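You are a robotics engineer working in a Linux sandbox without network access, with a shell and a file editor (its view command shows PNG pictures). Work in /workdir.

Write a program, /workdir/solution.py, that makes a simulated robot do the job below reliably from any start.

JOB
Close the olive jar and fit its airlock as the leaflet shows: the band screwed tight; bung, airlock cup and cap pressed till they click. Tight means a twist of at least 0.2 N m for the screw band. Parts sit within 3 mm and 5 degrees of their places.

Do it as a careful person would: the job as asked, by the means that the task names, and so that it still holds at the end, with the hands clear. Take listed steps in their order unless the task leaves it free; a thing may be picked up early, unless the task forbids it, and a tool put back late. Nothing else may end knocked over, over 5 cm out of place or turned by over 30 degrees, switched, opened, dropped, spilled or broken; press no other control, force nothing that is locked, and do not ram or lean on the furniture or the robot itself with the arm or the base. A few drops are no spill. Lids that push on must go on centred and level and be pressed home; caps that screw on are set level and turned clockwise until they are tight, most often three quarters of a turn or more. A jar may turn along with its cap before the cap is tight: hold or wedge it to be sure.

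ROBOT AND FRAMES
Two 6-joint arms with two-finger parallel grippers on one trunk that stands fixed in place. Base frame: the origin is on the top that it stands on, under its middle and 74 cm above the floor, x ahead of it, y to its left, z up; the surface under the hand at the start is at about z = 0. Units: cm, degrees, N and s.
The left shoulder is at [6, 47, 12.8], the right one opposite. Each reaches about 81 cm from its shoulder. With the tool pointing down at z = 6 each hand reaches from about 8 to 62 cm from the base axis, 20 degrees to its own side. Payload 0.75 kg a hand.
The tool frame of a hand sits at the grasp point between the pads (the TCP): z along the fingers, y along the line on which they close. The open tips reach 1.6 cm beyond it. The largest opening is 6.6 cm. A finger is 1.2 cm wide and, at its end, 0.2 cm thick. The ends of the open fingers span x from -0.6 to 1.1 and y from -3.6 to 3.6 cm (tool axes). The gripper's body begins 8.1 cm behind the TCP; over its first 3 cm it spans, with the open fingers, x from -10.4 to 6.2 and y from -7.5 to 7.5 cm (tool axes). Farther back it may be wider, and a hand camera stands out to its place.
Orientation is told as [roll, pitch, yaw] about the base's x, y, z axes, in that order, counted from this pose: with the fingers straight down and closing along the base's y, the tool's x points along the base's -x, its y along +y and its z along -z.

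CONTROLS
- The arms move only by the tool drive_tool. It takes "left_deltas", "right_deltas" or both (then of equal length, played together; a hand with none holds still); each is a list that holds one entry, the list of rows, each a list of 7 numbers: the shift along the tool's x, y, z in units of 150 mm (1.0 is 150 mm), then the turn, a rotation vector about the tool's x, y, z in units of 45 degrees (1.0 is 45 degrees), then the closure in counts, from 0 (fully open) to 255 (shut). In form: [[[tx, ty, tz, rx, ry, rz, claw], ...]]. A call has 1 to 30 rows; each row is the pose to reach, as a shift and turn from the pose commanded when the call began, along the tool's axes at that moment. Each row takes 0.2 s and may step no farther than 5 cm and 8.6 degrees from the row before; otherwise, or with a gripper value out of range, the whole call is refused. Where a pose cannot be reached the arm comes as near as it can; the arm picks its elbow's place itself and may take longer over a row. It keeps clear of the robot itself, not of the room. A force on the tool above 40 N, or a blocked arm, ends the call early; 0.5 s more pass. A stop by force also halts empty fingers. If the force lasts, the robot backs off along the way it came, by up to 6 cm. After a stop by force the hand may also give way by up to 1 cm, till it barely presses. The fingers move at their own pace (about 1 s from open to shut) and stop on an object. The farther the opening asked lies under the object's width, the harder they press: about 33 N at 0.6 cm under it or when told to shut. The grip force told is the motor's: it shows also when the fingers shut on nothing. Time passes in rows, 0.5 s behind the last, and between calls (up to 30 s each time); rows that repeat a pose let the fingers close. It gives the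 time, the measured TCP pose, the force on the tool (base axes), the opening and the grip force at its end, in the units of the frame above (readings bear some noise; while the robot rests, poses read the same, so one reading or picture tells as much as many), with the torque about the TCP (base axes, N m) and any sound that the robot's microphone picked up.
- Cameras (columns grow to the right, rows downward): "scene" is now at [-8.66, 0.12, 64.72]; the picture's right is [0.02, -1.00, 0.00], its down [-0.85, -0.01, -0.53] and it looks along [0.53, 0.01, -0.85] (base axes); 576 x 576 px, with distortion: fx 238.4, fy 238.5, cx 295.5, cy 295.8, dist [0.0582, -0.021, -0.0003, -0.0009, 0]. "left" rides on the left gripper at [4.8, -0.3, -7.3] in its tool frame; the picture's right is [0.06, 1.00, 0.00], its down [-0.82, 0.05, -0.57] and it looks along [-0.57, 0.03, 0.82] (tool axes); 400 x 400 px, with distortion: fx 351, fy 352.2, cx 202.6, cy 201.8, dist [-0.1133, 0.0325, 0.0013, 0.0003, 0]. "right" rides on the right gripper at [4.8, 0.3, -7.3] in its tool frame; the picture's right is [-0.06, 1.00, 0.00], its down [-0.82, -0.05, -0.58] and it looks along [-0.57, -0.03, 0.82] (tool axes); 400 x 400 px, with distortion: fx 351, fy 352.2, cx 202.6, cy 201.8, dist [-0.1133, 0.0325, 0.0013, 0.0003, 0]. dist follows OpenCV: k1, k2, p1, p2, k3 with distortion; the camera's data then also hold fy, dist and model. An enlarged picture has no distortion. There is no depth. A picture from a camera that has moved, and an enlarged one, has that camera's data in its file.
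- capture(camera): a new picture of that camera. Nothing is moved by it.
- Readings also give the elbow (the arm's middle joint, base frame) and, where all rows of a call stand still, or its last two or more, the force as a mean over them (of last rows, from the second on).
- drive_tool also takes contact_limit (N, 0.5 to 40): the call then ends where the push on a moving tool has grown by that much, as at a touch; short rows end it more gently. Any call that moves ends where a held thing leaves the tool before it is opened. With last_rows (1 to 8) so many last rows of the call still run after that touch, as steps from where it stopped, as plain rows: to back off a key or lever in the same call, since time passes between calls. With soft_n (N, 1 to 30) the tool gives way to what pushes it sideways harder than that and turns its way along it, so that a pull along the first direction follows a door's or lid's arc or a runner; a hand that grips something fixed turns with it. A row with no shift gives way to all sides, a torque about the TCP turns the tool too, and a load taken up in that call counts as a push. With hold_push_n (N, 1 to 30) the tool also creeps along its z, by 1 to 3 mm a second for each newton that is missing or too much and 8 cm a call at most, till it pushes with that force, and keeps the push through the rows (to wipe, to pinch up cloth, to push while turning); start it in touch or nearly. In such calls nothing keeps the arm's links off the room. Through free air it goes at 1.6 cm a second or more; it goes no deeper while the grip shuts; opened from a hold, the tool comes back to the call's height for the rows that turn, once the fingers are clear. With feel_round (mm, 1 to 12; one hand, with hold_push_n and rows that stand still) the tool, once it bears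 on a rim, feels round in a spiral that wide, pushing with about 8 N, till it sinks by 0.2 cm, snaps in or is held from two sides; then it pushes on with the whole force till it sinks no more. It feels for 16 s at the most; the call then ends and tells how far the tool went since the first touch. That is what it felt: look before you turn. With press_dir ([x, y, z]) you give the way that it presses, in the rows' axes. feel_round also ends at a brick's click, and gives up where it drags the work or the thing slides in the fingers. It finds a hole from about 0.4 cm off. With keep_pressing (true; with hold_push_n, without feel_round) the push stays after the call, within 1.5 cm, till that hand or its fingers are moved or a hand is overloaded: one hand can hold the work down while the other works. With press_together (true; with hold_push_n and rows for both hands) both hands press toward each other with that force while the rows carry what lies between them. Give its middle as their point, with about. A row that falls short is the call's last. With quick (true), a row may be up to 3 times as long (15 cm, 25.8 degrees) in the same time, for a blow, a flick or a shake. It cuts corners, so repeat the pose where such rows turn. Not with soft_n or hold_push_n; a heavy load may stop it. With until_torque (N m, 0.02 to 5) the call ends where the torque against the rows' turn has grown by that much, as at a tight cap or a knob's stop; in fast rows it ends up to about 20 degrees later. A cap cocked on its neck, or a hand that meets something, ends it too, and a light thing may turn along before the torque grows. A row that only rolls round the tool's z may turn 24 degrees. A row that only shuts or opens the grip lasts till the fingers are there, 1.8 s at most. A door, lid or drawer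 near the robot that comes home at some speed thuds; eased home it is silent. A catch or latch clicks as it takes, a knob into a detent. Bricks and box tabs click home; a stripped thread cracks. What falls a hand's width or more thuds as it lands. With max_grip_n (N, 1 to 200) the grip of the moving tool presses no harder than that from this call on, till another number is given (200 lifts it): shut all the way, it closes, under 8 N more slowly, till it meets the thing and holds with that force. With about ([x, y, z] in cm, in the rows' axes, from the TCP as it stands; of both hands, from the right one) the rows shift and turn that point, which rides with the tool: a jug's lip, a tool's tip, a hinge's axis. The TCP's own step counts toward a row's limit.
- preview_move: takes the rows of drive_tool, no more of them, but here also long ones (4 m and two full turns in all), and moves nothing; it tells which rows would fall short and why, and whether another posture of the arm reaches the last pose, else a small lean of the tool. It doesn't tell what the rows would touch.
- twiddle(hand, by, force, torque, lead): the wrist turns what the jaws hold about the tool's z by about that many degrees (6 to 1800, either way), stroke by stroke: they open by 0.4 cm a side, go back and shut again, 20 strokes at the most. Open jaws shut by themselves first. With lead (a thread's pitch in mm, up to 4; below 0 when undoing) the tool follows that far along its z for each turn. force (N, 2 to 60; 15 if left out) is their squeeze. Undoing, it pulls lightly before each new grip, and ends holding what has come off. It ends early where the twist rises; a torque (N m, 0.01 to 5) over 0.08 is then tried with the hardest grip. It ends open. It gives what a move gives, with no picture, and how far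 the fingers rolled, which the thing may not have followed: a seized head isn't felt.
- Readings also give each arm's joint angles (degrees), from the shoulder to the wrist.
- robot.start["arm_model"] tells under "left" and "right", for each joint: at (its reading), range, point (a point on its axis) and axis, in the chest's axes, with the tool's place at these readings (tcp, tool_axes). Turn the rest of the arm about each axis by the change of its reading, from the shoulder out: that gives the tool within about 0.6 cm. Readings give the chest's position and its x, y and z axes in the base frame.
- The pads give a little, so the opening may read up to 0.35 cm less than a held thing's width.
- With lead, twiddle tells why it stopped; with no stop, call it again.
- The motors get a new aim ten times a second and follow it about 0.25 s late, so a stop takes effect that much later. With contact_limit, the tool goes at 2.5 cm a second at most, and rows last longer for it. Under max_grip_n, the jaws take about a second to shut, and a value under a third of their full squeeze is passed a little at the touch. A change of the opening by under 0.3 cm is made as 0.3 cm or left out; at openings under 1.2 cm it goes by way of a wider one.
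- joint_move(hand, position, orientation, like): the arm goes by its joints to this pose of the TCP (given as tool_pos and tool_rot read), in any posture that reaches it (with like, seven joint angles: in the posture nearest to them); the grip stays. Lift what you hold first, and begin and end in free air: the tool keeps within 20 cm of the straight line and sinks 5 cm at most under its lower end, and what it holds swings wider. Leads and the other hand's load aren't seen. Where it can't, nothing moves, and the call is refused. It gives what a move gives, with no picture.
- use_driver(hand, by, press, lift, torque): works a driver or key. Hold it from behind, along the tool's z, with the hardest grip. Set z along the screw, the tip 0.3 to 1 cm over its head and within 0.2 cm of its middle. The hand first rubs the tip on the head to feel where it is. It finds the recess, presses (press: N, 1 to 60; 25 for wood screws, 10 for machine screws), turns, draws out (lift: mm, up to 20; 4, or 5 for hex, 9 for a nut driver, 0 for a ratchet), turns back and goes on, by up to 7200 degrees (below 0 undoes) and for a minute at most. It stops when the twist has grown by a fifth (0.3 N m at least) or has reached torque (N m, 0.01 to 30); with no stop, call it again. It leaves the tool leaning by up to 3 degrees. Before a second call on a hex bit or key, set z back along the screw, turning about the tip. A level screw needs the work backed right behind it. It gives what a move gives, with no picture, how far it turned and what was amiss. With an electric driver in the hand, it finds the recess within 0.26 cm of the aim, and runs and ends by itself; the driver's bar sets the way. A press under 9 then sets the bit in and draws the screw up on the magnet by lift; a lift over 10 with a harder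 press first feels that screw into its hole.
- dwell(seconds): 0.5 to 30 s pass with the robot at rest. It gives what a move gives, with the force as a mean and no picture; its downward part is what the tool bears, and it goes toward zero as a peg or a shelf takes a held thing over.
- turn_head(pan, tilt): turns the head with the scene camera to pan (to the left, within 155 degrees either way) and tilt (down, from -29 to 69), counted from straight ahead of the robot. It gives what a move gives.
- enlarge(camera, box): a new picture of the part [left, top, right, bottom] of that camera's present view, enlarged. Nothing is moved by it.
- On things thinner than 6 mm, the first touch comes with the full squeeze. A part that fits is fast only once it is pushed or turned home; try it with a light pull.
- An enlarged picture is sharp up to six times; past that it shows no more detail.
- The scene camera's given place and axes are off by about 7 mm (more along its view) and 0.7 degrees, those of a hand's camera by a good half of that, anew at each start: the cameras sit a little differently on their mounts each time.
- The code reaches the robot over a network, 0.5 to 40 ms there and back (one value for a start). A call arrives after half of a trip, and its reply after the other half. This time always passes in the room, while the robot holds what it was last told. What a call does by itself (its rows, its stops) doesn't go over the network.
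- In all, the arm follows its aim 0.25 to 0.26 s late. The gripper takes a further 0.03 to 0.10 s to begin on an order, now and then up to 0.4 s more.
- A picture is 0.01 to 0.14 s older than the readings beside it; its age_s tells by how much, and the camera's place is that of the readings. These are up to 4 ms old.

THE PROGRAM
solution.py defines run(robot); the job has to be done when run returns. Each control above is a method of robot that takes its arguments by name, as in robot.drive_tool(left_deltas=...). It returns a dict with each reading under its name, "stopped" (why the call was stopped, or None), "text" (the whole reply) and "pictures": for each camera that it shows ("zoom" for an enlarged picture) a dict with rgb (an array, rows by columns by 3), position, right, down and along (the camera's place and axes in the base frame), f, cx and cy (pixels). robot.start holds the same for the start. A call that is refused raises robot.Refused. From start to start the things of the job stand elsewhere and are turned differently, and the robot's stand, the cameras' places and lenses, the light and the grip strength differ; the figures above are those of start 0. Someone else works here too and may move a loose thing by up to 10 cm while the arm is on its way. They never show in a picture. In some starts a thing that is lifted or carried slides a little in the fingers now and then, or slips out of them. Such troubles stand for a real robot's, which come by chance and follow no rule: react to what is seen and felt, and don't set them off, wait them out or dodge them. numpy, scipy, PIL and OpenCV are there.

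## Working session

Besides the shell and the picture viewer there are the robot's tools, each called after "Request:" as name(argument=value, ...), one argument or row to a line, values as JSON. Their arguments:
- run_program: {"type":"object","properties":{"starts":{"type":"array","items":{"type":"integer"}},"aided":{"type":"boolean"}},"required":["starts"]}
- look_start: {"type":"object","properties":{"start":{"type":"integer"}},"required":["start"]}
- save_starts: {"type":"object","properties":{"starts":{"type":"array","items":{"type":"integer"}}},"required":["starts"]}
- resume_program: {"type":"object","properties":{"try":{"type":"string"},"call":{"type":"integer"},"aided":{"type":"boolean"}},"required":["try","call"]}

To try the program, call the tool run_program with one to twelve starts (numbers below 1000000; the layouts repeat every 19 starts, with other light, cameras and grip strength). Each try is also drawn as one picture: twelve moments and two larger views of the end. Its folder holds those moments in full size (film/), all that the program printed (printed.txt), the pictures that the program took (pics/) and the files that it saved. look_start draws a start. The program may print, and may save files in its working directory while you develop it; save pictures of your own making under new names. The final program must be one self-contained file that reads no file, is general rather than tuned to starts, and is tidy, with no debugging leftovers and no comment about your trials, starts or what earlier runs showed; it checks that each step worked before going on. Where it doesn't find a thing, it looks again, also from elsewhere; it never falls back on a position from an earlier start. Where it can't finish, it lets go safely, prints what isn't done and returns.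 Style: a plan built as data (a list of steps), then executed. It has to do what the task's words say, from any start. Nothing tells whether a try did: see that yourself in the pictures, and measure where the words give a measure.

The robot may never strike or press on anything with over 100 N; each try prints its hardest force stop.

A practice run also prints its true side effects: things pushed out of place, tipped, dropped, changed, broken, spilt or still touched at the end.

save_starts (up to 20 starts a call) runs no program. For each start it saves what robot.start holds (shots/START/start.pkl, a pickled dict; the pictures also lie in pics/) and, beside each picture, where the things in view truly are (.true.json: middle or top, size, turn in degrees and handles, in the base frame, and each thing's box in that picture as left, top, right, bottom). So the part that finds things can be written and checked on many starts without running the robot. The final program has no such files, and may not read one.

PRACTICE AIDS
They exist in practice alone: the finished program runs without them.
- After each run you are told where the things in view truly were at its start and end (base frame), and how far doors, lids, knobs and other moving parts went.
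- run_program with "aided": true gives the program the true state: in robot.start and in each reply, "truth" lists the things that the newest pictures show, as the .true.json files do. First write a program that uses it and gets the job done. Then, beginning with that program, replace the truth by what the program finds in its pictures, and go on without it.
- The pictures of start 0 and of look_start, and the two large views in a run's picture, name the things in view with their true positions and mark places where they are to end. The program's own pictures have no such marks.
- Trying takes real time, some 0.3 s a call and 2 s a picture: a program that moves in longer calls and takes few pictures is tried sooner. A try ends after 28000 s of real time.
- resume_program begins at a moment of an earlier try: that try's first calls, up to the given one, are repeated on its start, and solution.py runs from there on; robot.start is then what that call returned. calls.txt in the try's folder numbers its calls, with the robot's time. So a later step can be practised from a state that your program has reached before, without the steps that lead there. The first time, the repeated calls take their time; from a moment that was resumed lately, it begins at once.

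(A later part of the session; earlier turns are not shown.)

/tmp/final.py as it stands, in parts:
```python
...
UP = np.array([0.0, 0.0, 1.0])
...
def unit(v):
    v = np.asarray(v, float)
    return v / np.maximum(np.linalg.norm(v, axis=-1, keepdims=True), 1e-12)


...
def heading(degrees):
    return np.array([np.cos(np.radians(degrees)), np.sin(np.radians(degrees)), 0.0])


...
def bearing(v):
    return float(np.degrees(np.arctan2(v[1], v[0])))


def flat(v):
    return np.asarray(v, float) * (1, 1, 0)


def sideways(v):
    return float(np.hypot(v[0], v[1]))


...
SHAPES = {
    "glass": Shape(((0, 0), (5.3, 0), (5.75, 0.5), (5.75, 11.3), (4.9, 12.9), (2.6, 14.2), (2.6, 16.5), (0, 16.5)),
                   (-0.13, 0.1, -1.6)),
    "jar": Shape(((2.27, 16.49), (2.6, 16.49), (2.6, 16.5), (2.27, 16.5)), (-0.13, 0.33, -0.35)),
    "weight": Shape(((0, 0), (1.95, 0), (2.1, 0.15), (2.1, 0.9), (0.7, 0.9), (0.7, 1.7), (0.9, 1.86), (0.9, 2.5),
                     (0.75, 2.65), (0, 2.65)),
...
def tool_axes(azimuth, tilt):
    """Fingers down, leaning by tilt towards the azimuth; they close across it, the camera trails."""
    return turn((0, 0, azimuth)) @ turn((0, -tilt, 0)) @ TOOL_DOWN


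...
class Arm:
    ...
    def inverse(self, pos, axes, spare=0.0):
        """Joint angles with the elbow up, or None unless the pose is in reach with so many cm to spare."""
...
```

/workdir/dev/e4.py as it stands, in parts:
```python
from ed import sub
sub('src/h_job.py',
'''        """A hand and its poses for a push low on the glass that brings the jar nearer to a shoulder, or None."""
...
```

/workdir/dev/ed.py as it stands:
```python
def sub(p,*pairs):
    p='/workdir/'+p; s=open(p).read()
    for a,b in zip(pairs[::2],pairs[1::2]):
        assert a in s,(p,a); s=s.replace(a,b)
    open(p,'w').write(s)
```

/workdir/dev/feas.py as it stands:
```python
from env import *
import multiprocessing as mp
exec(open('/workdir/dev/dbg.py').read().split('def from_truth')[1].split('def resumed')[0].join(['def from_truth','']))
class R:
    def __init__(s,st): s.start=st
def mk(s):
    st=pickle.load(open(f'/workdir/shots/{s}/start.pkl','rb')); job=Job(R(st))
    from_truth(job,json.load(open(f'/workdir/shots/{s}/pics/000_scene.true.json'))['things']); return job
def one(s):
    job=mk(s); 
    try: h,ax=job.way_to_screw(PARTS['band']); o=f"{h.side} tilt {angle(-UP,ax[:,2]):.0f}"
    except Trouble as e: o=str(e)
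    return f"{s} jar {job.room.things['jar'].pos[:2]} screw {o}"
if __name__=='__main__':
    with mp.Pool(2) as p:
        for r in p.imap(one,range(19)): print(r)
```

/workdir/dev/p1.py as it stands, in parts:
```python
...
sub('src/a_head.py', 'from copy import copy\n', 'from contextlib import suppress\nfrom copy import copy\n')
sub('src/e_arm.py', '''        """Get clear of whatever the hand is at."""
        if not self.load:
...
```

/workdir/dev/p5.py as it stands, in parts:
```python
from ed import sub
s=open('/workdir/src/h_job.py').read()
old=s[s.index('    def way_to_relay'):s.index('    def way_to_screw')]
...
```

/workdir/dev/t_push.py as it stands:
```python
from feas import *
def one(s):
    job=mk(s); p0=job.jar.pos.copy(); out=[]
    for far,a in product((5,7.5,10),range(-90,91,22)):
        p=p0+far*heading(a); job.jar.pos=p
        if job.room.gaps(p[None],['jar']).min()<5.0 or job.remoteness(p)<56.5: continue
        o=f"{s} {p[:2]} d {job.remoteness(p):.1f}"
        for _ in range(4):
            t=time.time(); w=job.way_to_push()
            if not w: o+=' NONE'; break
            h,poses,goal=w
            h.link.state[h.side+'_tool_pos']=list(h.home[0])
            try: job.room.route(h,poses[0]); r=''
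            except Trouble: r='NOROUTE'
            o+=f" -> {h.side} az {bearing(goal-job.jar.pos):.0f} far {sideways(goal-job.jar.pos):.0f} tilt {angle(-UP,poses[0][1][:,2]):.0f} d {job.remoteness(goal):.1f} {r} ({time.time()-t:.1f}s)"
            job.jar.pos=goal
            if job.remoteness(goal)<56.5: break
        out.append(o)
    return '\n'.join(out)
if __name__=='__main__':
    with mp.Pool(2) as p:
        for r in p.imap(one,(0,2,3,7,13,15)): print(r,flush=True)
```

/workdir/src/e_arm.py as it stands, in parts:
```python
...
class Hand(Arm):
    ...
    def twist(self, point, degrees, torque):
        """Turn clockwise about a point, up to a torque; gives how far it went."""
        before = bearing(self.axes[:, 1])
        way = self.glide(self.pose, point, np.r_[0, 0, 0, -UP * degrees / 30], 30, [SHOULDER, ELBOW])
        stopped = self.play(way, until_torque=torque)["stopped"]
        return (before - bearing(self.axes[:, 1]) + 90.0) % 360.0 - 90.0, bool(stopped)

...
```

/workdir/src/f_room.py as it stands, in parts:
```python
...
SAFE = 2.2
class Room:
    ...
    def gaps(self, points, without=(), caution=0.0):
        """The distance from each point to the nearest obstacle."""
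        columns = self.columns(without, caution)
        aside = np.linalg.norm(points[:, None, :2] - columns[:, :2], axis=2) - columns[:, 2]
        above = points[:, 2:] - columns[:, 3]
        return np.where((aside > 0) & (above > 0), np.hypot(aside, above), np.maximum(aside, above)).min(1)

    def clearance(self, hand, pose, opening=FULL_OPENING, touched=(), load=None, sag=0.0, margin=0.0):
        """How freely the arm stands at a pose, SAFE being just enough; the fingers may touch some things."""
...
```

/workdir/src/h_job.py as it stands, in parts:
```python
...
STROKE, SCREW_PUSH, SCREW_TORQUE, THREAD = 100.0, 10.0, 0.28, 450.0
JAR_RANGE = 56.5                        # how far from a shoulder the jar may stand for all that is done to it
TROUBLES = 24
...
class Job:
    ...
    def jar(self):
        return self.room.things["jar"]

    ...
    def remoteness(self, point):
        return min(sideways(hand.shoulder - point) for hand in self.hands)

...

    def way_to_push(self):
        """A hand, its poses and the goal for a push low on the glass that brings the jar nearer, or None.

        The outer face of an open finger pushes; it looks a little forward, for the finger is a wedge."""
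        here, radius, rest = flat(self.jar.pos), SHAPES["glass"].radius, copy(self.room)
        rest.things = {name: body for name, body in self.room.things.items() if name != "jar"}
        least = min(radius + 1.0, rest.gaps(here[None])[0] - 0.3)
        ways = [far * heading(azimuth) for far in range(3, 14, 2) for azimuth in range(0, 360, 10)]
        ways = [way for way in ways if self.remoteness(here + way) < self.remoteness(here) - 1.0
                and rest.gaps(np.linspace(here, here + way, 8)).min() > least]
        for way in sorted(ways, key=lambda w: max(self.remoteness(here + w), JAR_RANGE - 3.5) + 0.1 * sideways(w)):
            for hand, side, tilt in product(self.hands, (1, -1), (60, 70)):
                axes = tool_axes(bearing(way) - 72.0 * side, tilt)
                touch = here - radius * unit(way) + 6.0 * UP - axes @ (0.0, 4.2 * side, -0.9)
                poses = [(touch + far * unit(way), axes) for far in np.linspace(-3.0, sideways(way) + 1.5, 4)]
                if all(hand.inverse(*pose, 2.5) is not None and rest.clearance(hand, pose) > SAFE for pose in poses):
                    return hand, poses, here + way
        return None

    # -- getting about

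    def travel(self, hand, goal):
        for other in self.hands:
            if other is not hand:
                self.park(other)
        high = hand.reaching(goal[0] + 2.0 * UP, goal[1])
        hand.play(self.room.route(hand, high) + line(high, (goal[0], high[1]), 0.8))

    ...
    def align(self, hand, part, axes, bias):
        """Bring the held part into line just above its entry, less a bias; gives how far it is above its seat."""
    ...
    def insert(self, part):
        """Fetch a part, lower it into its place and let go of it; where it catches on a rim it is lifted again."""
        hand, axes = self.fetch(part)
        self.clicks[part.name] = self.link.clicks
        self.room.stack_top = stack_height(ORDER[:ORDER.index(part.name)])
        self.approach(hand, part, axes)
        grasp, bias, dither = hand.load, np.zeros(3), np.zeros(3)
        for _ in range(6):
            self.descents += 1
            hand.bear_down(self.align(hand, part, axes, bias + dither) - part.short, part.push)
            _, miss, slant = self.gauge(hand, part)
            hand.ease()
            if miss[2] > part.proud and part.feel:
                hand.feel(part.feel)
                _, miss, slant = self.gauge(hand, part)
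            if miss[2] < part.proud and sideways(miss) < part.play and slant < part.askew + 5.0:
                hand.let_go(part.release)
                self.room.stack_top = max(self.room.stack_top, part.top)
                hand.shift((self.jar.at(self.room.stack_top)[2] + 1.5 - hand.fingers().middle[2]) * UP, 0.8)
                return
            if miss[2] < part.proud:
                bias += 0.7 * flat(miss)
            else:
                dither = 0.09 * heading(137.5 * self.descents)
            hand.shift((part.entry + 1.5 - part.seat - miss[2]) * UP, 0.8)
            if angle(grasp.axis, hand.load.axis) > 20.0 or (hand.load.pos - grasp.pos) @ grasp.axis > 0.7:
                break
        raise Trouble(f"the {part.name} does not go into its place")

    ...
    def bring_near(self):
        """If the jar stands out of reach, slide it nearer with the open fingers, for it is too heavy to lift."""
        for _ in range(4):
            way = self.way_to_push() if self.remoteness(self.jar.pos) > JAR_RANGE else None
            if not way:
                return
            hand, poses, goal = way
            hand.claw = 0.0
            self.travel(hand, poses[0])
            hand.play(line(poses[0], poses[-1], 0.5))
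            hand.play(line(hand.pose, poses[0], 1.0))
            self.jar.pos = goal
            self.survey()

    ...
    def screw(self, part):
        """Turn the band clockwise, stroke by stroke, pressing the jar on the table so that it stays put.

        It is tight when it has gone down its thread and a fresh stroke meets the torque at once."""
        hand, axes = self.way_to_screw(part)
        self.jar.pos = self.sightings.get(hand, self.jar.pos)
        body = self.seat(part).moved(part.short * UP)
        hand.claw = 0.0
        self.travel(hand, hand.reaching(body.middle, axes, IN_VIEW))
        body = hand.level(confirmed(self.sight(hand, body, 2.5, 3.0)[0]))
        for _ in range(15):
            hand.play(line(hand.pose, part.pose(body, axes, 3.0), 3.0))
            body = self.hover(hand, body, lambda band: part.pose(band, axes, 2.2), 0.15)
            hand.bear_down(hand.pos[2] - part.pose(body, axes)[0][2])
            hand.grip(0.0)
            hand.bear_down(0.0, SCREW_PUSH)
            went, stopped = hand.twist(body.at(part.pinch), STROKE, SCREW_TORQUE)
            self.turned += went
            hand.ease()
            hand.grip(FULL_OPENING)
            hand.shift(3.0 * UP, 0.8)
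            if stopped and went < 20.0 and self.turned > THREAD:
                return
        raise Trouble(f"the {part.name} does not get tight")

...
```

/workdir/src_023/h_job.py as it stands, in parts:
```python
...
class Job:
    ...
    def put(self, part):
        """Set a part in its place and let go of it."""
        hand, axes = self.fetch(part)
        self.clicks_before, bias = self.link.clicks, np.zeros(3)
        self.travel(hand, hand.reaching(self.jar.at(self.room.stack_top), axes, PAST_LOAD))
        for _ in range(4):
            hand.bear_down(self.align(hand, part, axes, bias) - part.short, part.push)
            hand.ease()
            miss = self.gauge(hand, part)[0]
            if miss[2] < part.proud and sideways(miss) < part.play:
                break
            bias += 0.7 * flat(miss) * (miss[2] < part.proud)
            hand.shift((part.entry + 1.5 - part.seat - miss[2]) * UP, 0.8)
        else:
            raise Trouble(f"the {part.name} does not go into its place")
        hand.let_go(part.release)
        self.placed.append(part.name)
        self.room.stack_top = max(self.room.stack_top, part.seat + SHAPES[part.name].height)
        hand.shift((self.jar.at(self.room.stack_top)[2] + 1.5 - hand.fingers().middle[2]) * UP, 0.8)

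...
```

```bash
cd /workdir/dev; cat > e5.py <<'E'
from ed import sub
import re
s=open('/workdir/src/h_job.py').read()
a=s.index('    def way_to_push(self):'); b=s.index('    # -- getting about')
s=s[:a]+'''    def way_to_push(self):
        """A hand, its poses and the goal for a push low on the glass that brings the jar nearer, or None.

        The outer face of an open finger pushes; it looks a little forward, for the finger is a wedge."""
        def cost(way):
            crowding = max(radius + 4.5 - rest.gaps(here + way[None])[0], 0.0)
            return max(self.remoteness(here + way), JAR_RANGE - 2.5) + 0.1 * sideways(way) + 0.4 * crowding

        here, radius, rest = flat(self.jar.pos), SHAPES["glass"].radius, copy(self.room)
        rest.things = {name: body for name, body in self.room.things.items() if name != "jar"}
        least = min(radius + 1.0, rest.gaps(here[None])[0] - 0.3)
        ways = [far * heading(azimuth) for far in range(3, 14) for azimuth in range(0, 360, 10)]
        ways = [way for way in ways if self.remoteness(here + way) < self.remoteness(here) - 1.0
                and rest.gaps(np.linspace(here, here + way, 8)).min() > least]
        for way, hand, side, tilt in product(sorted(ways, key=cost), self.hands, (1, -1), (60, 70)):
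            axes = tool_axes(bearing(way) - 72.0 * side, tilt)
            touch = here - radius * unit(way) + 6.0 * UP - axes @ (0.0, 4.2 * side, -0.9)
            poses = [(touch + far * unit(way), axes) for far in np.linspace(-3.0, sideways(way) + 0.3, 4)]
            if all(hand.inverse(*pose, 2.5) is not None and rest.clearance(hand, pose) > SAFE for pose in poses):
                return hand, poses, here + way
        return None

'''+s[b:]
open('/workdir/src/h_job.py','w').write(s)
sub('src/h_job.py','JAR_RANGE = 56.5                        # how far from a shoulder the jar may stand for all that is done to it',
'JAR_RANGE = 53.0                        # how far from a shoulder the jar may stand for a hand to work upright on it',
'"""If the jar stands out of reach, slide it nearer with the open fingers, for it is too heavy to lift."""',
'"""If the jar stands too far out, slide it nearer, for it is too heavy to lift."""')
E
PYTHONPATH=. python3 e5.py; sed -i 's/<56.5/<JAR_RANGE/g; s/product((5,7.5,10)/product((0,5,7.5,10)/; s/range(-90,91,22)/range(-90,91,30)/' t_push.py; time python3 t_push.py | uniq | cut -c1-200
```

```text
0 [35.8 -1.9] d 54.1 -> right az 140 far 7 tilt 60 d 50.7  (0.6s)
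0 [35.8 -1.9] d 54.1 -> right az 140 far 7 tilt 60 d 50.7  (0.5s)
0 [35.8 -1.9] d 54.1 -> right az 140 far 7 tilt 60 d 50.7  (0.6s)
0 [40.13 -4.4 ] d 54.6 -> right az 170 far 10 tilt 60 d 50.6  (0.6s)
0 [40.8 -1.9] d 57.0 -> right az 150 far 11 tilt 60 d 50.2  (0.6s)
0 [40.13  0.6 ] d 57.6 -> right az 160 far 9 tilt 60 d 50.4  (0.6s)
0 [38.3   2.43] d 55.1 -> right az 110 far 5 tilt 60 d 50.3  (0.5s)
0 [35.8  3.1] d 53.1 -> right az 170 far 4 tilt 60 d 50.4  (0.4s)
0 [42.3  -5.65] d 55.0 -> left az -80 far 8 tilt 60 d 50.4  (0.6s)
0 [43.3 -1.9] d 58.5 -> right az 130 far 11 tilt 60 d 50.5  (0.6s)
0 [42.3   1.85] d 58.0 -> right az 150 far 8 tilt 60 d 50.6  (0.5s)
0 [39.55  4.6 ] d 54.1 -> right az 150 far 4 tilt 60 d 50.4  (0.4s)
0 [44.46 -6.9 ] d 55.6 -> left az -80 far 10 tilt 60 d 50.3  (0.7s)
0 [45.8 -1.9] d 60.2 -> right az 140 far 13 tilt 60 d 50.4  (0.6s)
0 [44.46  3.1 ] d 58.4 -> right az 150 far 9 tilt 60 d 49.9  (0.4s)
0 [40.8   6.76] d 53.2 -> right az 160 far 4 tilt 70 d 49.8  (0.4s)
2 [31.3  -0.07] d 53.3 -> left az -100 far 5 tilt 60 d 48.6  (0.6s)
2 [35.3  -0.65] d 54.8 -> left az -130 far 5 tilt 60 d 49.9  (0.5s)
2 [38.8 -4.4] d 53.8 -> left az -130 far 3 tilt 60 d 50.8  (0.5s)
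3 [34.33 -0.3 ] d 54.6 -> right az 100 far 5 tilt 60 d 50.5  (0.6s)
3 [35.   2.2] d 53.4 -> right az 110 far 3 tilt 60 d 50.4  (0.5s)
3 [36.5  -1.55] d 54.7 -> right az 130 far 7 tilt 60 d 50.4  (0.7s)
3 [37.5  2.2] d 54.8 -> right az 140 far 5 tilt 60 d 49.9  (0.5s)
3 [38.66 -2.8 ] d 55.0 -> left az -70 far 9 tilt 60 d 50.5  (1.4s)
3 [40.   2.2] d 56.2 -> right az 160 far 7 tilt 60 d 50.5  (0.5s)
7 [40.8  3.8] d 55.5 -> right az 140 far 5 tilt 60 d 50.6  (0.5s)
7 [40.8  3.8] d 55.5 -> right az 140 far 5 tilt 60 d 50.6  (0.4s)
7 [40.8  3.8] d 55.5 -> right az 140 far 5 tilt 60 d 50.6  (0.5s)
7 [40.8 -1.2] d 57.5 -> right az 150 far 6 tilt 60 d 54.0  (1.6s) -> right az 170 far 5 tilt 60 d 50.7  (0.9s)
7 [43.3  -0.53] d 59.6 -> right az 160 far 11 tilt 60 d 51.4  (0.7s)
7 [45.13  1.3 ] d 60.2 -> right az 150 far 10 tilt 60 d 50.8  (0.5s)
7 [43.3   8.13] d 53.9 -> right az 110 far 4 tilt 60 d 50.2  (0.5s)
7 [44.55 -2.7 ] d 58.7 -> right az 140 far 9 tilt 60 d 54.1  (0.9s) -> right az 160 far 5 tilt 60 d 50.1  (0.5s)
7 [44.55 10.3 ] d 53.2 -> right az 100 far 6 tilt 60 d 48.5  (0.4s)
7 [45.8  -4.86] d 58.0 -> left az -90 far 10 tilt 60 d 51.2  (0.5s)
7 [49.46 -1.2 ] d 63.1 -> right az 150 far 11 tilt 60 d 54.5  (0.6s) -> right az 140 far 4 tilt 60 d 50.6  (0.5s)
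13 [41.7  5.1] d 55.1 -> right az 150 far 5 tilt 60 d 50.4  (0.4s)
13 [41.7  0.1] d 58.9 -> right az 140 far 6 tilt 60 d 53.1  (0.9s) -> right az 80 far 3 tilt 60 d 51.1  (0.4s)
13 [44.2   0.77] d 60.0 -> right az 140 far 10 tilt 60 d 50.2  (0.5s)
13 [46.03  2.6 ] d 59.8 -> right az 150 far 10 tilt 60 d 50.4  (0.4s)
13 [44.2   9.43] d 53.6 NONE
13 [41.7 -2.4] d 57.1 -> right az 150 far 7 tilt 60 d 54.6  (1.1s) -> right az 90 far 6 tilt 60 d 49.7  (0.5s)
13 [45.45 -1.4 ] d 60.3 -> right az 130 far 10 tilt 60 d 52.4  (0.6s)
13 [48.2   1.35] d 62.2 -> right az 150 far 12 tilt 60 d 50.8  (0.5s)
13 [46.7  -3.56] d 59.5 -> left az -90 far 13 tilt 60 d 50.8  (0.4s)
13 [50.36  0.1 ] d 64.6 -> left az -70 far 10 tilt 60 d 60.9  (0.9s) NONE
15 [34.73 -0.5 ] d 54.7 -> left az -140 far 5 tilt 60 d 49.9  (0.5s)
15 [32.9   1.33] d 53.0 -> left az -110 far 5 tilt 60 d 50.4  (0.5s)
15 [37.9 -3. ] d 54.3 -> left az -130 far 4 tilt 60 d 50.4  (0.5s)
15 [36.9   0.75] d 55.6 -> left az -140 far 7 tilt 60 d 50.2  (0.5s)
15 [40.4 -3. ] d 55.8 -> left az -110 far 6 tilt 60 d 50.2  (0.7s)
real	0m21.077s
user	0m40.524s
sys	0m0.050s
```

```bash
cd /workdir; PYTHONPATH=dev python3 -c "
from ed import sub
sub('src/h_job.py','''            self.jar.pos = goal
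''','''            self.jar.pos, self.sightings = goal, {}
''')"; echo 58; awk '/put lid/{p=1} /put band/{p=0} p' runs/052_start58/log.txt | grep -v 'fit#' | cut -c1-190 | head -70; echo; echo 59; grep -v 'fit#' runs/052_start59/log.txt | grep -B8 -A14 'STOP.*force on\|STOP.*40' | grep -v "as much as was asked" | cut -c1-260 | tail -60
```

```text
58
[109 185] put lid
[109 185] take left lid
[118 202] approach left lid
[120 209]    TRUE lid [-3.7 -0.8 26.1] tilt 1
[120 209] align left lid
[123 214]    TRUE lid [-0.4  0.1 19.3] tilt 1
[125 217]    TRUE lid [-0.1  0.  18.4] tilt 2
[126 219] bear 1.11 4.0 went [ 0.15 -0.16 -0.87] F [5.1, -7.5, 13.2]
[127 219]    TRUE weight [-0.1  0.2 14.4] tilt 0; lid [ 0.  -0.1 17.6] tilt 7
[127 219] GAUGE lid held [-0.06 -0.    0.32] slant 8.1 sup 0.77 w 2.39
[129 240] TEXT the left tool went since the first touch: [0.4, 0.08, -0.25]
[129 240] FEEL 2.0 went [ 0.51 -0.03 -0.37]
[130 240]    TRUE weight [-0.1  0.2 14.5] tilt 1; seal [ 0.2  0.  16.4] tilt 1; lid [ 0.3  0.  17.3] tilt 1; JAR [28.1, 5.2, 8.3, -152.0, 1]
[130 240] GAUGE lid held [ 0.5  -0.06 -0.03] slant 2.7 sup 0.82 w 2.39
[131 242] align left lid
[134 246]    TRUE weight [-0.1  0.1 14.4] tilt 0; seal [ 0.1  0.  16.3] tilt 0; lid [-0.1  0.1 19.3] tilt 2; JAR [28.0, 5.2, 8.3, -152.0, 0]
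[136 249]    TRUE lid [-0.4  0.2 18.5] tilt 1
[137 251] bear 1.12 4.0 went [ 0.   -0.06 -0.72] F [3.4, -4.8, 17.7]
[138 251]    TRUE lid [-0.4  0.1 17.8] tilt 0
[138 251] GAUGE lid held [-0.43  0.11  0.46] slant 7.1 sup 0.92 w 2.39
[140 272] TEXT the left tool went since the first touch: [0.0, 0.04, -0.03]
[140 272] FEEL 2.0 went [ 0.07 -0.07 -0.01]
[141 272]    TRUE seal [ 0.   0.  16.3] tilt 0; lid [-0.3  0.  17.8] tilt 1
[141 272] GAUGE lid held [-0.32 -0.04  0.47] slant 1.9 sup 0.81 w 2.39
[142 273] align left lid
[145 277]    TRUE seal [-0.1  0.1 16.3] tilt 0; lid [ 0.1  0.  19.5] tilt 1
[149 286]    TRUE lid [-0.5  0.2 18.3] tilt 6
[151 288]    TRUE lid [-0.5  0.3 18.5] tilt 1
[153 292]    TRUE lid [-0.4  0.2 18.3] tilt 7
[156 297]    TRUE lid [-0.4  0.3 18.4] tilt 1
[157 302] bear 1.14 4.0 went [ 0.01 -0.07 -0.65] F [2.5, -4.3, 17.6]
[158 302]    TRUE weight [-0.1  0.1 14.4] tilt 0; lid [-0.4  0.2 17.8] tilt 0
[158 302] GAUGE lid held [-0.27  0.06  0.53] slant 0.7 sup 0.81 w 2.39
[160 321] TEXT the left tool went since the first touch: [0.06, -0.08, -0.13]
[160 321] FEEL 2.0 went [ 0.13 -0.13 -0.12]
[161 321]    TRUE seal [-0.1  0.  16.3] tilt 0; lid [-0.3  0.1 17.7] tilt 4; JAR [27.9, 5.2, 8.3, -151.0, 0]
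[161 321] GAUGE lid held [-0.28 -0.03  0.5 ] slant 4.5 sup 0.84 w 2.39
[162 322] align left lid
[165 326]    TRUE lid [ 0.   0.1 19.4] tilt 3
[167 331]    TRUE lid [-0.6  0.2 18.4] tilt 1
[168 333] bear 1.09 4.0 went [ 0.01 -0.07 -0.58] F [2.4, -5.6, 18.1]
[169 333]    TRUE lid [-0.7  0.1 17.8] tilt 0
[169 333] GAUGE lid held [-0.5   0.01  0.51] slant 0.6 sup 0.79 w 2.39
[171 355] TEXT the left tool went since the first touch: [-0.03, 0.05, -0.01]
[171 355] FEEL 2.0 went [ 0.05 -0.07  0.02]
[172 355]    TRUE weight [ 0.   0.2 14.4] tilt 0; seal [ 0.   0.1 16.3] tilt 0; lid [-0.5  0.2 17.8] tilt 1; JAR [27.8, 5.1, 8.3, -150.0, 0]
[172 355] GAUGE lid held [-0.47 -0.01  0.57] slant 1.2 sup 0.81 w 2.39
[173 356] align left lid
[176 360]    TRUE lid [ 0.   0.1 19.3] tilt 1
[179 365]    TRUE lid [-0.5  0.1 18.2] tilt 1
[180 370] bear 0.98 4.0 went [-0.02 -0.08 -0.46] F [2.8, -2.9, 15.6]
[181 370]    TRUE lid [-0.5  0.  17.8] tilt 0
[181 370] GAUGE lid held [-0.36 -0.12  0.51] slant 0.2 sup 0.81 w 2.39
[183 389] TEXT the left tool went since the first touch: [-0.03, 0.03, -0.03]
[183 389] FEEL 2.0 went [ 0.02 -0.11  0.01]
[184 389]    TRUE lid [-0.4 -0.1 17.8] tilt 0
[184 389] GAUGE lid held [-0.3  -0.18  0.51] slant 0.2 sup 0.83 w 2.39
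[185 390] align left lid
[188 395]    TRUE seal [-0.1  0.1 16.3] tilt 0; lid [-0.1  0.1 19.2] tilt 0
[191 399]    TRUE lid [-0.4  0.3 18.3] tilt 0
[192 402] bear 1.09 4.0 went [-0.05 -0.06 -0.57] F [2.6, -2.2, 17.7]
[193 402]    TRUE seal [-0.1  0.  16.3] tilt 0; lid [-0.5  0.2 17.8] tilt 0
[193 402] GAUGE lid held [-0.36  0.1   0.57] slant 0.1 sup 0.84 w 2.39
[195 421] TEXT the left tool went since the first touch: [0.06, 0.0, -0.02]
[195 421] FEEL 2.0 went [ 0.11 -0.07  0.03]
[196 421]    TRUE weight [ 0.   0.1 14.4] tilt 0; lid [-0.3  0.2 17.8] tilt 0; JAR [27.7, 5.1, 8.3, -151.0, 0]
[196 421] GAUGE lid held [-0.2   0.02  0.49] slant 0.4 sup 0.83 w 2.36
[197 422] TROUBLE the lid does not go into its place
[197 422] start_afresh 3
[199 424] set_down left lid

59
[209 415]    TRUE seal [-0.1 -0.1 16.3] tilt 0; band [ 0.   0.  16.2] tilt 0 yaw -175.0
[210 418] bear 2.22 0.0 went [ 0.01  0.02 -2.39] F [0.8, 2.0, 3.2]
[212 421] bear 0.00 10.0 went [ 0.    0.   -0.01] F [-0.2, 0.4, 12.3]
[213 426] STOP stopped in row 16 (right hand): the torque grew by the amount asked; the commanded pose is now the measured one
[213 426] STROKE q6 2.5 p [28.74 -3.81 17.04] F [1.4, 4.5, 2.7] [1.68, 3.37, 6.6] M [-0.09, -0.03, -0.27] w 5.75 32.6
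[220 435]    TRUE seal [-0.1  0.  16.3] tilt 0; lid [-0.1  0.1 17.2] tilt 0; band [ 0.   0.  16.2] tilt 0 yaw 136.0; JAR [28.8, -5.0, 8.3, -99.0, 0]
[223 440] bear 2.14 0.0 went [-0.07  0.13 -2.01] F [0.5, 0.9, 4.3]
[225 443] bear 0.00 10.0 went [-0.02  0.   -0.02] F [5.1, 8.9, 20.8]
[226 444] STOP stopped in row 3 (right hand): the force on the tool passed its limit at 40 N (the readings are from after the stop); the commanded pose is now the measured one
[226 444] TEXT stops so far: 1, the hardest at 40 N
[226 444] STROKE q6 -46.9 p [28.21 -3.84 17.55] F [2.3, 3.4, 1.6] [-1.91, -3.9, 0.99] M [-0.18, -0.1, -0.21] w 5.7 31.1
[227 445] TEXT stops so far: 1, the hardest at 40 N
[228 446] TEXT stops so far: 1, the hardest at 40 N
[229 448] TEXT stops so far: 1, the hardest at 40 N
[229 448] put bung
[229 448] take right bung
[230 454] TEXT stops so far: 1, the hardest at 40 N
[231 454]    TRUE seal [ 0.   0.  16.3] tilt 0; band [ 0.   0.  16.2] tilt 0 yaw 128.0; JAR [28.8, -5.0, 8.3, -100.0, 0]
[232 457] TEXT stops so far: 1, the hardest at 40 N
[234 460] TEXT stops so far: 1, the hardest at 40 N
[235 460]    TRUE weight [-0.1  0.  14.4] tilt 0
[236 461] TEXT stops so far: 1, the hardest at 40 N
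[237 462] TEXT stops so far: 1, the hardest at 40 N
--
[366 721] TEXT stops so far: 1, the hardest at 40 N
[368 722] TEXT stops so far: 1, the hardest at 40 N
[369 725] TEXT stops so far: 1, the hardest at 40 N
[370 726] TEXT stops so far: 1, the hardest at 40 N
[371 726] set_down right float
[372 733] TEXT stops so far: 1, the hardest at 40 N
[373 736] TEXT stops so far: 1, the hardest at 40 N
[374 738] TEXT stops so far: 1, the hardest at 40 N
[375 740] TEXT stops so far: 1, the hardest at 40 N
[376 741] TEXT stops so far: 1, the hardest at 40 N
[377 742] TEXT stops so far: 1, the hardest at 40 N
[378 747] TEXT stops so far: 1, the hardest at 40 N
[382 747] SURVEY jar[29.06 -5.1 ]s0:0.82 cap[ 17.24 -10.55]s0:0.95 float[ 15.31 -25.87]s0:0.90 fix 142
[382 747] take right float
[383 761] TEXT stops so far: 1, the hardest at 40 N
[385 763] TEXT stops so far: 1, the hardest at 40 N
[387 765] TEXT stops so far: 1, the hardest at 40 N
[389 767] TEXT stops so far: 1, the hardest at 40 N
[390 769] TEXT stops so far: 1, the hardest at 40 N
[391 771] TEXT stops so far: 1, the hardest at 40 N
[392 771] approach right float
[393 775] TEXT stops so far: 1, the hardest at 40 N
```

```bash
cd /workdir; echo 56; grep -B10 -A8 TROUBLE runs/052_start56/log.txt | cut -c1-230; echo 61; grep -v 'fit#' runs/052_start61/log.txt | grep -B6 -A8 TROUBLE | cut -c1-230
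```

```text
56
[248 456]   fit#113 bung moved [ 0.03  0.04 -0.05] turn [-0.69 -0.32 -0.1 ] at [26.07  4.8  25.26] sup 0.76 fill 0.94 
[248 456]   fit#114 bung moved [ 0.03  0.04 -0.05] turn [-0.73 -0.28 -0.09] at [26.07  4.79 25.26] sup 0.76 fill 0.94 
[248 456]   fit#115 bung moved [ 0.19  0.49 -0.35] turn [-1.19  0.82 -0.01] at [26.02  4.65 24.8 ] sup 0.80 fill 0.95 
[248 456]   fit#116 bung moved [-0.03 -0.13 -0.36] turn [-4.5   0.16 -0.54] at [26.18  5.08 25.22] sup 0.66 fill 0.94 
[248 456]   fit#117 bung moved [0.16 0.45 0.31] turn [ 0.27 -0.09  0.  ] at [25.81  4.04 25.42] sup 0.39 fill 0.95 
[248 456]   fit#118 bung moved [-0.2  -0.48 -0.43] turn [ 3.19 -0.6   0.3 ] at [26.16  5.33 25.65] sup 0.42 fill 0.92 
[248 456]   fit#119 bung moved [-0.08 -0.17  0.17] turn [ 1.73  1.69 -1.18] at [25.32  2.81 25.41] sup 0.28 fill 0.62 
[248 456]   fit#120 bung moved [-0.03 -0.19  0.12] turn [-3.3   1.39  0.4 ] at [26.41  5.89 26.66] sup 0.31 fill 0.62 
[248 456]   fit#121 band+lid moved [-0.44  0.98 -0.09] turn [-1.44 -1.32  0.  ] at [23.99  9.57  0.1 ] sup 0.81 fill 0.99 rel [ 2.66 -5.4   0.01]
[248 456] align right bung
[248 456] TROUBLE the right arm does not reach its goal
[248 456] start_afresh 6
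[250 463] set_down right bung
[253 471] STOP stopped in row 8 (right hand): the force on the tool changed by as much as was asked; the commanded pose now lies on the row's line, as far along as the tool got
[260 477] SURVEY jar[22.9   9.71]s0:0.80 bung[ 14.95 -16.59]s0:0.98 float[ 49.4  -13.81]s0:0.98 cap[ 42.63 -14.98]s0:0.96 cup[34.47 19.95]s90:0.90 fix 142
[260 477] put bung
[260 477] take left bung
[262 498]   fit#125 bung moved [ 0.64 -0.93  0.49] turn [ 0.3  -2.54  0.  ] at [ 15.65 -17.52   0.49] sup 0.95 fill 0.94 
[264 501]   fit#126 bung moved [0.35 0.06 0.05] turn [ 0.18 -0.09  0.  ] at [ 15.67 -17.49   0.51] sup 0.96 fill 0.94 
61
[35 64] GAUGE weight free [0.01 0.09 0.  ] slant 0.3 sup 0.95 w 2.26
[35 64] put seal
[35 64] take left seal
[47 82] approach left seal
[48 85] STOP stopped in row 8 (left hand): the held thing left the tool; the commanded pose is now the measured one
[48 85] TEXT heard: thud
[48 85] TROUBLE the left hand has lost what it held
[48 85] start_afresh 1
[56 91] SURVEY jar[24.57 10.34]s0:0.80 bung[15.12 -9.99]s0:0.99 band[27.96 36.85]s0:0.96 float[ 12.66 -20.11]s0:0.95 cap[ 22.61 -32.45]s0:0.94 cup[ 34.77 -18.53]s90:0.88 seal[21.33 18.56]s0:0.80 lid[37.87  8.89]s0:0.73 fix 142
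[56 91] put seal
[56 91] relay
[56 91] take left seal
[58 123] relay
[58 123] take left seal
[68 143] set_down left seal
[72 156] STOP stopped in row 4 (left hand): the force on the tool changed by as much as was asked; the commanded pose now lies on the row's line, as far along as the tool got
[73 160] STOP stopped in row 13 (left hand): the held thing left the tool; the commanded pose is now the measured one
[73 160] TROUBLE the left hand has lost what it held
[73 160] start_afresh 1
[81 167] SURVEY jar[24.58 10.35]s0:0.85 bung[15.12 -9.99]s0:0.99 seal[ 8.78 24.09]s0:0.96 float[ 12.67 -20.12]s0:0.95 band[27.96 36.85]s0:0.95 cap[ 22.61 -32.45]s0:0.94 cup[ 34.77 -18.53]s90:0.88 lid[37.86  8.89]s0:0.72 fix 142
[81 167] put seal
[81 167] take left seal
[91 197] approach left seal
[93 201]    TRUE seal [-5.7 -1.1 27. ] tilt 2
[93 201] align left seal
[95 204]    TRUE seal [ 0.2 -0.3 18.7] tilt 1
--
[374 711] put cup
[374 711] take right cup
[377 721]    TRUE bung [ 0.   0.  18.4] tilt 0
[383 732]    TRUE weight [ 0.   0.1 14.4] tilt 0
[383 732] approach right cup
[384 735] STOP stopped in row 5 (right hand): the held thing left the tool; the commanded pose is now the measured one
[384 735] TROUBLE the right hand has lost what it held
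[384 735] start_afresh 8
[390 742]    TRUE band [ 0.   0.  16.2] tilt 0 yaw -139.0
[392 742] SURVEY jar[24.64 10.34]s0:0.78 float[ 12.67 -20.12]s0:0.95 cap[ 22.61 -32.45]s0:0.94 cup[ 33.62 -11.93]s90:0.86 fix 140
[392 742] put cup
[392 742] relay
[392 742] take right cup
[406 778] set_down right cup
[410 790] STOP stopped in row 8 (right hand): the force on the tool changed by as much as was asked; the commanded pose now lies on the row's line, as far along as the tool got
```

```bash
cd /workdir/dev; cat > e6.py <<'E'
from ed import sub
sub('src/h_job.py',
'''        grasp, bias, dither = hand.load, np.zeros(3), np.zeros(3)
''','''        grasp, bias = hand.load, np.zeros(3)
''',
'''self.align(hand, part, axes, bias + dither)''','''self.align(hand, part, axes, bias)''',
'''            if miss[2] < part.proud:
                bias += 0.7 * flat(miss)
            else:
                dither = 0.09 * heading(137.5 * self.descents)
''','''            bias = bias + 0.7 * flat(miss) if miss[2] < part.proud else 0.09 * heading(137.5 * self.descents)
''',
'''        """Fetch a part, lower it into its place and let go of it; where it catches on a rim it is lifted again."""
''','''        """Fetch a part, lower it into its place and let go of it.

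        If it ends off the axis, the next aim allows for that; if it catches on a rim, the next aim is a new one."""
''',
'''            went, stopped = hand.twist(''','''            went, resisted = hand.twist(''',
'''if stopped and went < 20.0''','''if resisted and went < 20.0''')
sub('src/e_arm.py',
'''        """Turn clockwise about a point, up to a torque; gives how far it went."""''',
'''        """Turn clockwise about a point, up to a torque; gives how far it went and whether it met that torque."""''',
'''% 360.0 - 90.0, bool(stopped)''','''% 360.0 - 90.0, "torque grew" in (stopped or "")''')
E
PYTHONPATH=. python3 e6.py; cd ..; for d in runs/05[12]_*; do echo "$(basename $d): $(grep -E 'STROKE|torque grew' $d/log.txt | sed -E 's/.*torque grew.*/T/; s/.*STROKE q6 ([-0-9.]*).*/\1/' | tr '\n' ' ') | $(grep TRUE $d/log.txt | grep -o 'band \[[^]]*16\.[0-9]\] tilt [0-9]* yaw [-0-9]*' | sed 's/.*yaw //' | uniq | tr '\n' ' ')"; done
```

```text
051_start38: 50.7 53.9 53.1 53.8 53.4 52.9 54.1 T 1.0 T -50.1  | -84 -178 104 30 -28 -94 -153 139 91 90 
051_start39: -55.0 -55.3 -55.8 -55.9 -54.8 T 10.5 T 45.1  | -80 -79 171 79 -22 -130 128 87 88 
051_start40: 51.0 51.5 51.4 51.1 51.2 T -16.6 T -47.2  | 137 30 -72 -179 84 -19 -53 -52 
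051_start41: -48.8 -48.4 -48.9 -48.5 -49.1 T 15.1 T 48.3  | 48 -55 -156 104 -2 -101 -138 -139 
051_start42: -51.5 -49.9 -50.2 -49.6 -49.8 T 7.6 T 47.2  | 47 -55 -156 104 1 -97 -139 -142 
051_start43: -46.9 -47.5 -47.9 -47.7 -47.9 T 15.8 T 48.2  | 61 -44 -140 119 14 -86 -124 -126 
051_start44: -47.8 -47.7 -47.9 -47.6 -48.0 T -3.5 T 47.9  | 35 -68 -166 95 -8 -106 -149 -151 
051_start45: -55.3 -55.4 -55.3 -56.0 -54.7 -55.5 -55.3 -55.2 -54.7 -55.8 T 33.6  | -26 -67 -108 -143 -172 171 74 26 -53 -107 156 148 
051_start46: 52.2 51.3 51.0 51.8 51.7 T -3.4 T -45.4  | -35 -132 126 22 -78 178 135 136 
051_start47: -54.1 -54.3 -54.1 -54.2 -54.2 T 0.9 T 45.8  | 176 175 73 -30 -132 122 23 -23 
051_start48: 48.1 47.6 48.3 48.2 48.0 T -7.5 T -47.1  | 114 9 -86 173 66 -28 -69 -72 
051_start49: 50.1 50.3 50.1 49.9 50.0 T -9.8 T -43.9  | -136 120 19 -85 178 77 33 
052_start50: 48.7 48.1 48.3 47.7 48.2 T -5.7 T -49.1  | -21 -20 -122 134 34 -67 -169 154 
052_start51:  | 
052_start52: -47.3 -48.1 -47.9 -47.7 -48.3 T 8.4 T 48.1  | 70 -34 -133 128 25 -73 -113 -116 
052_start53: 48.6 48.6 48.6 48.9 48.7 T -4.7 T -47.9  | -97 162 56 -38 -135 116 78 80 
052_start54: -47.6 -47.1 -46.8 -47.5 -47.4 T 3.0 T 48.0  | -97 170 71 -36 -130 131 77 78 
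052_start55: -49.0 -48.6 -48.6 -49.0 -49.2 T -6.4 T 47.5  | -32 -133 127 24 -75 -175 126 
052_start56: -47.6 -47.8 -47.8 -47.7 -48.5 T 9.7 T 46.5  | -42 -146 114 15 -89 173 135 133 
052_start57: 52.2 52.1 52.5 52.5 52.2 52.8 52.5 T 23.4 T -39.2  | -95 -134 150 89 21 -46 -134 151 80 79 
052_start58: -55.9 -55.0 -55.2 -55.4 -55.8 T 5.1 T 45.7  | -88 169 67 -40 -142 110 78 81 
052_start59: 52.6 53.6 52.9 53.0 52.9 T 2.5 -46.9  | -19 -122 139 30 -69 -175 136 128 
052_start60: -49.3 -49.1 -49.4 -48.9 -49.4 T 15.9 T 48.2  | 81 -19 -124 135 32 -68 -104 -105 -104 
052_start61: -48.9 -49.3 -49.0 -49.5 -49.1 T 8.4 T 47.7  | 48 -55 -155 105 3 -97 -136 -139 
```

```bash
cd /workdir && wc -l src/*.py && awk 'length>120 {print FILENAME": "FNR}' src/*.py; cat dev/mk.sh; cat dev/fin.sh; cat src/a_head.py src/g_plan.py
```

```text
   73 src/a_head.py
   48 src/b_parts.py
  432 src/c_vision.py
  123 src/d_chart.py
  362 src/e_arm.py
  103 src/f_room.py
   86 src/g_plan.py
  649 src/h_job.py
 1876 total
#!/bin/bash
cd /workdir; cat src/[a-y]_*.py dev/dbg.py "${@/#/dev/}" > solution.py; python3 -m py_compile solution.py
#!/bin/bash
# last true state of each part, clicks and screw strokes
for d in /workdir/runs/$1_*; do echo "== $(basename $d) snaps $(grep -c 'snap' $d/log.txt) strokes $(grep -c STROKE $d/log.txt) thuds $(grep -c thud $d/log.txt) crack $(grep -c crack $d/log.txt)"
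grep TRUE $d/log.txt | sed 's/.*TRUE //' | tr ';' '\n' | sed 's/^ *//' | awk '{l[$1]=$0} END{for(k in l) if(k!="JAR") printf "%s | ", l[k]; print ""}' | tr -s ' '; done
"""Close the olive jar and fit its airlock, in the order of the leaflet.

Every part is a surface of revolution.  Its pose is found by fitting the edges of its model to a
picture.  The hand's camera sees the held part and its seat at once, so the errors of the arm's
readings drop out of the alignment.  Units: cm, degrees, N.
"""
from contextlib import suppress
from copy import copy
from dataclasses import dataclass, field, replace
from functools import partial
from itertools import chain, product

import cv2
import numpy as np
from scipy.ndimage import map_coordinates
from scipy.spatial.transform import Rotation

UP = np.array([0.0, 0.0, 1.0])


# ---------------------------------------------------------------- geometry

def unit(v):
    v = np.asarray(v, float)
    return v / np.maximum(np.linalg.norm(v, axis=-1, keepdims=True), 1e-12)


def turn(vector):
    """Rotation matrix of a rotation vector in degrees."""
    return Rotation.from_rotvec(np.radians(vector)).as_matrix()


def turn_vector(matrix):
    return np.degrees(Rotation.from_matrix(matrix).as_rotvec())


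def angle(a, b):
    return float(np.degrees(np.arctan2(np.linalg.norm(np.cross(a, b)), np.dot(a, b))))


def swing(a, b):
    """Smallest rotation vector that takes direction a to direction b."""
    return unit(np.cross(a, b)) * angle(a, b)


def heading(degrees):
    return np.array([np.cos(np.radians(degrees)), np.sin(np.radians(degrees)), 0.0])


def slanted(slant, azimuth):
    """The direction so many degrees from upright, towards an azimuth."""
    return np.cos(np.radians(slant)) * UP + np.sin(np.radians(slant)) * heading(azimuth)


def bearing(v):
    return float(np.degrees(np.arctan2(v[1], v[0])))


def flat(v):
    return np.asarray(v, float) * (1, 1, 0)


def sideways(v):
    return float(np.hypot(v[0], v[1]))


def spread(points, reach):
    return np.vstack([points + step for step in np.vstack([np.eye(3), -np.eye(3)]) * reach])


def ramp(x, low, high):
    return np.clip((x - low) / (high - low), 0.0, 1.0)



# ---------------------------------------------------------------- the plan

@dataclass(frozen=True)
class Part:
    """How a part is held and where it belongs."""
    name: str
    seat: float                 # height of its foot above the jar's when it is home
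    entry: float                # the same where it first meets what lies below
    sits_on: tuple              # what the camera aims by; it goes into or over the last of them
    pinch: float                # where the pads take it, above its foot
    width: float                # how wide it is there
    force: float                # the grip
    upset: tuple                # pinch, width and grip when it has fallen over
    push: float = 0.0           # the push with which it is set in
    feel: float = 0.0           # how many mm wide the hand feels round if it catches on a rim
    short: float = 0.0          # how far above its seat the hand stops
    proud: float = 0.4          # how high it may still stand when it is let go
    play: float = 0.4           # how far off the axis it may be then
    astray: float = 0.45        # how far off the axis it may be once it is let go
    askew: float = 8.0          # how far from upright it may be then
    release: float = 1.0        # how far the fingers open to let it go
    tips: float = 0.0           # the opening with which the finger tips press on its top
    bore: float = 0.0           # its inner radius, if it is held by its wall
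    bite: float = 0.4           # how far the finger tips pass the pinch
    past: tuple = (0.5, 3.3, 11.0)      # where in the tool's frame the camera sees the jar's top past it
    look: tuple = (1.6, 0.0)            # how far above its entry and how far back it waits for a close look
    pitches: tuple = (15, 20, 25, 30, 10, 5, 0)     # angles between its axis and the tool, the best first

    @property
    def top(self):
        return self.seat + SHAPES[self.name].height

    @property
    def aside(self):
        """The pinch's distance from its axis."""
        return self.bore and self.bore + self.width / 2

    def suiting(self, body):
        """The hold for the way the body lies."""
        return replace(self, **dict(zip(("pinch", "width", "force"), self.upset))) if body.upset else self

    def gape(self, body):
        """How far the fingers open to take the body: only a little where it lies down in something."""
        sunk = not body.loose and body.at(self.pinch)[2] < self.entry
        return min(self.width + (self.release if sunk else 2.2), FULL_OPENING)

    def pose(self, body, axes, clear=0.0):
        """The TCP's pose for holding the body, raised by clear."""
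        pinch = body.at(self.pinch) + self.aside * axes[:, 1]
        return pinch - (FINGER_TIP - self.bite) * axes[:, 2] + clear * UP, axes


PARTS = {part.name: part for part in (
    Part("weight", 13.08, 16.5, ("jar",), 1.9, 1.8, 30.0, (0.45, 4.2, 8.0),
         proud=0.6, play=0.2, astray=0.28, askew=5.0, release=0.6, pitches=(5, 10, 15, 0, 20, 25)),
    Part("seal", 15.9, 16.5, ("jar",), 0.75, 0.72, 8.0, (0.22, 0.3, 15.0),
         push=6.0, proud=1.0, play=0.45, askew=12.0, release=0.8, tips=4.2, bore=1.88),
    Part("lid", 16.1, 16.7, ("seal",), 1.65, 2.58, 30.0, (0.69, 5.2, 8.0),
         push=4.0, feel=2.0, proud=0.15, play=0.3, askew=3.5),
    Part("band", 15.27, 16.9, ("seal", "lid"), 0.85, 6.0, 30.0, (0.45, 6.0, 15.0),
         feel=3.0, short=0.65, proud=0.92, play=0.3, askew=5.0, past=(-3.0, 0.0, 6.5),
         pitches=(5, 0, 10, -10, -15, -20, 15, 20, 25)),
    Part("bung", 17.1, 18.3, ("band", "lid"), 1.9, 2.8, 30.0, (1.7, 2.8, 8.0),
         feel=4.0, short=0.55, proud=0.85, askew=12.0, tips=1.7),
    Part("cup", 17.9, 19.7, ("bung",), 2.45, 3.6, 15.0, (2.6, 3.6, 8.0),
         short=0.1, proud=1.2, play=0.7, astray=0.9, release=1.5, tips=3.15, bite=0.8,
         past=(-1.0, 4.5, 11.0), look=(0.6, 2.0), pitches=(55, 60)),
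    Part("float", 20.35, 24.9, ("bung", "cup"), 3.1, 2.2, 8.0, (2.0, 2.2, 8.0),
         short=2.15, proud=2.8, play=0.13, astray=0.8, release=0.4),
    Part("cap", 23.98, 24.9, ("bung", "cup"), 0.8, 4.18, 8.0, (0.3, 4.18, 8.0),
         push=3.0, proud=0.7, tips=2.5),
)}
ORDER = list(PARTS)

PLAN = [
    ("put", "weight"),
    ("put", "seal"), ("flatten", "seal"),
    ("put", "lid"),
    ("put", "band"), ("screw", "band"),
    ("put", "bung"), ("click", "bung"),
    ("put", "cup"), ("click", "cup"),
    ("put", "float"), ("centre", "float"),
    ("put", "cap"), ("click", "cap"),
]
```

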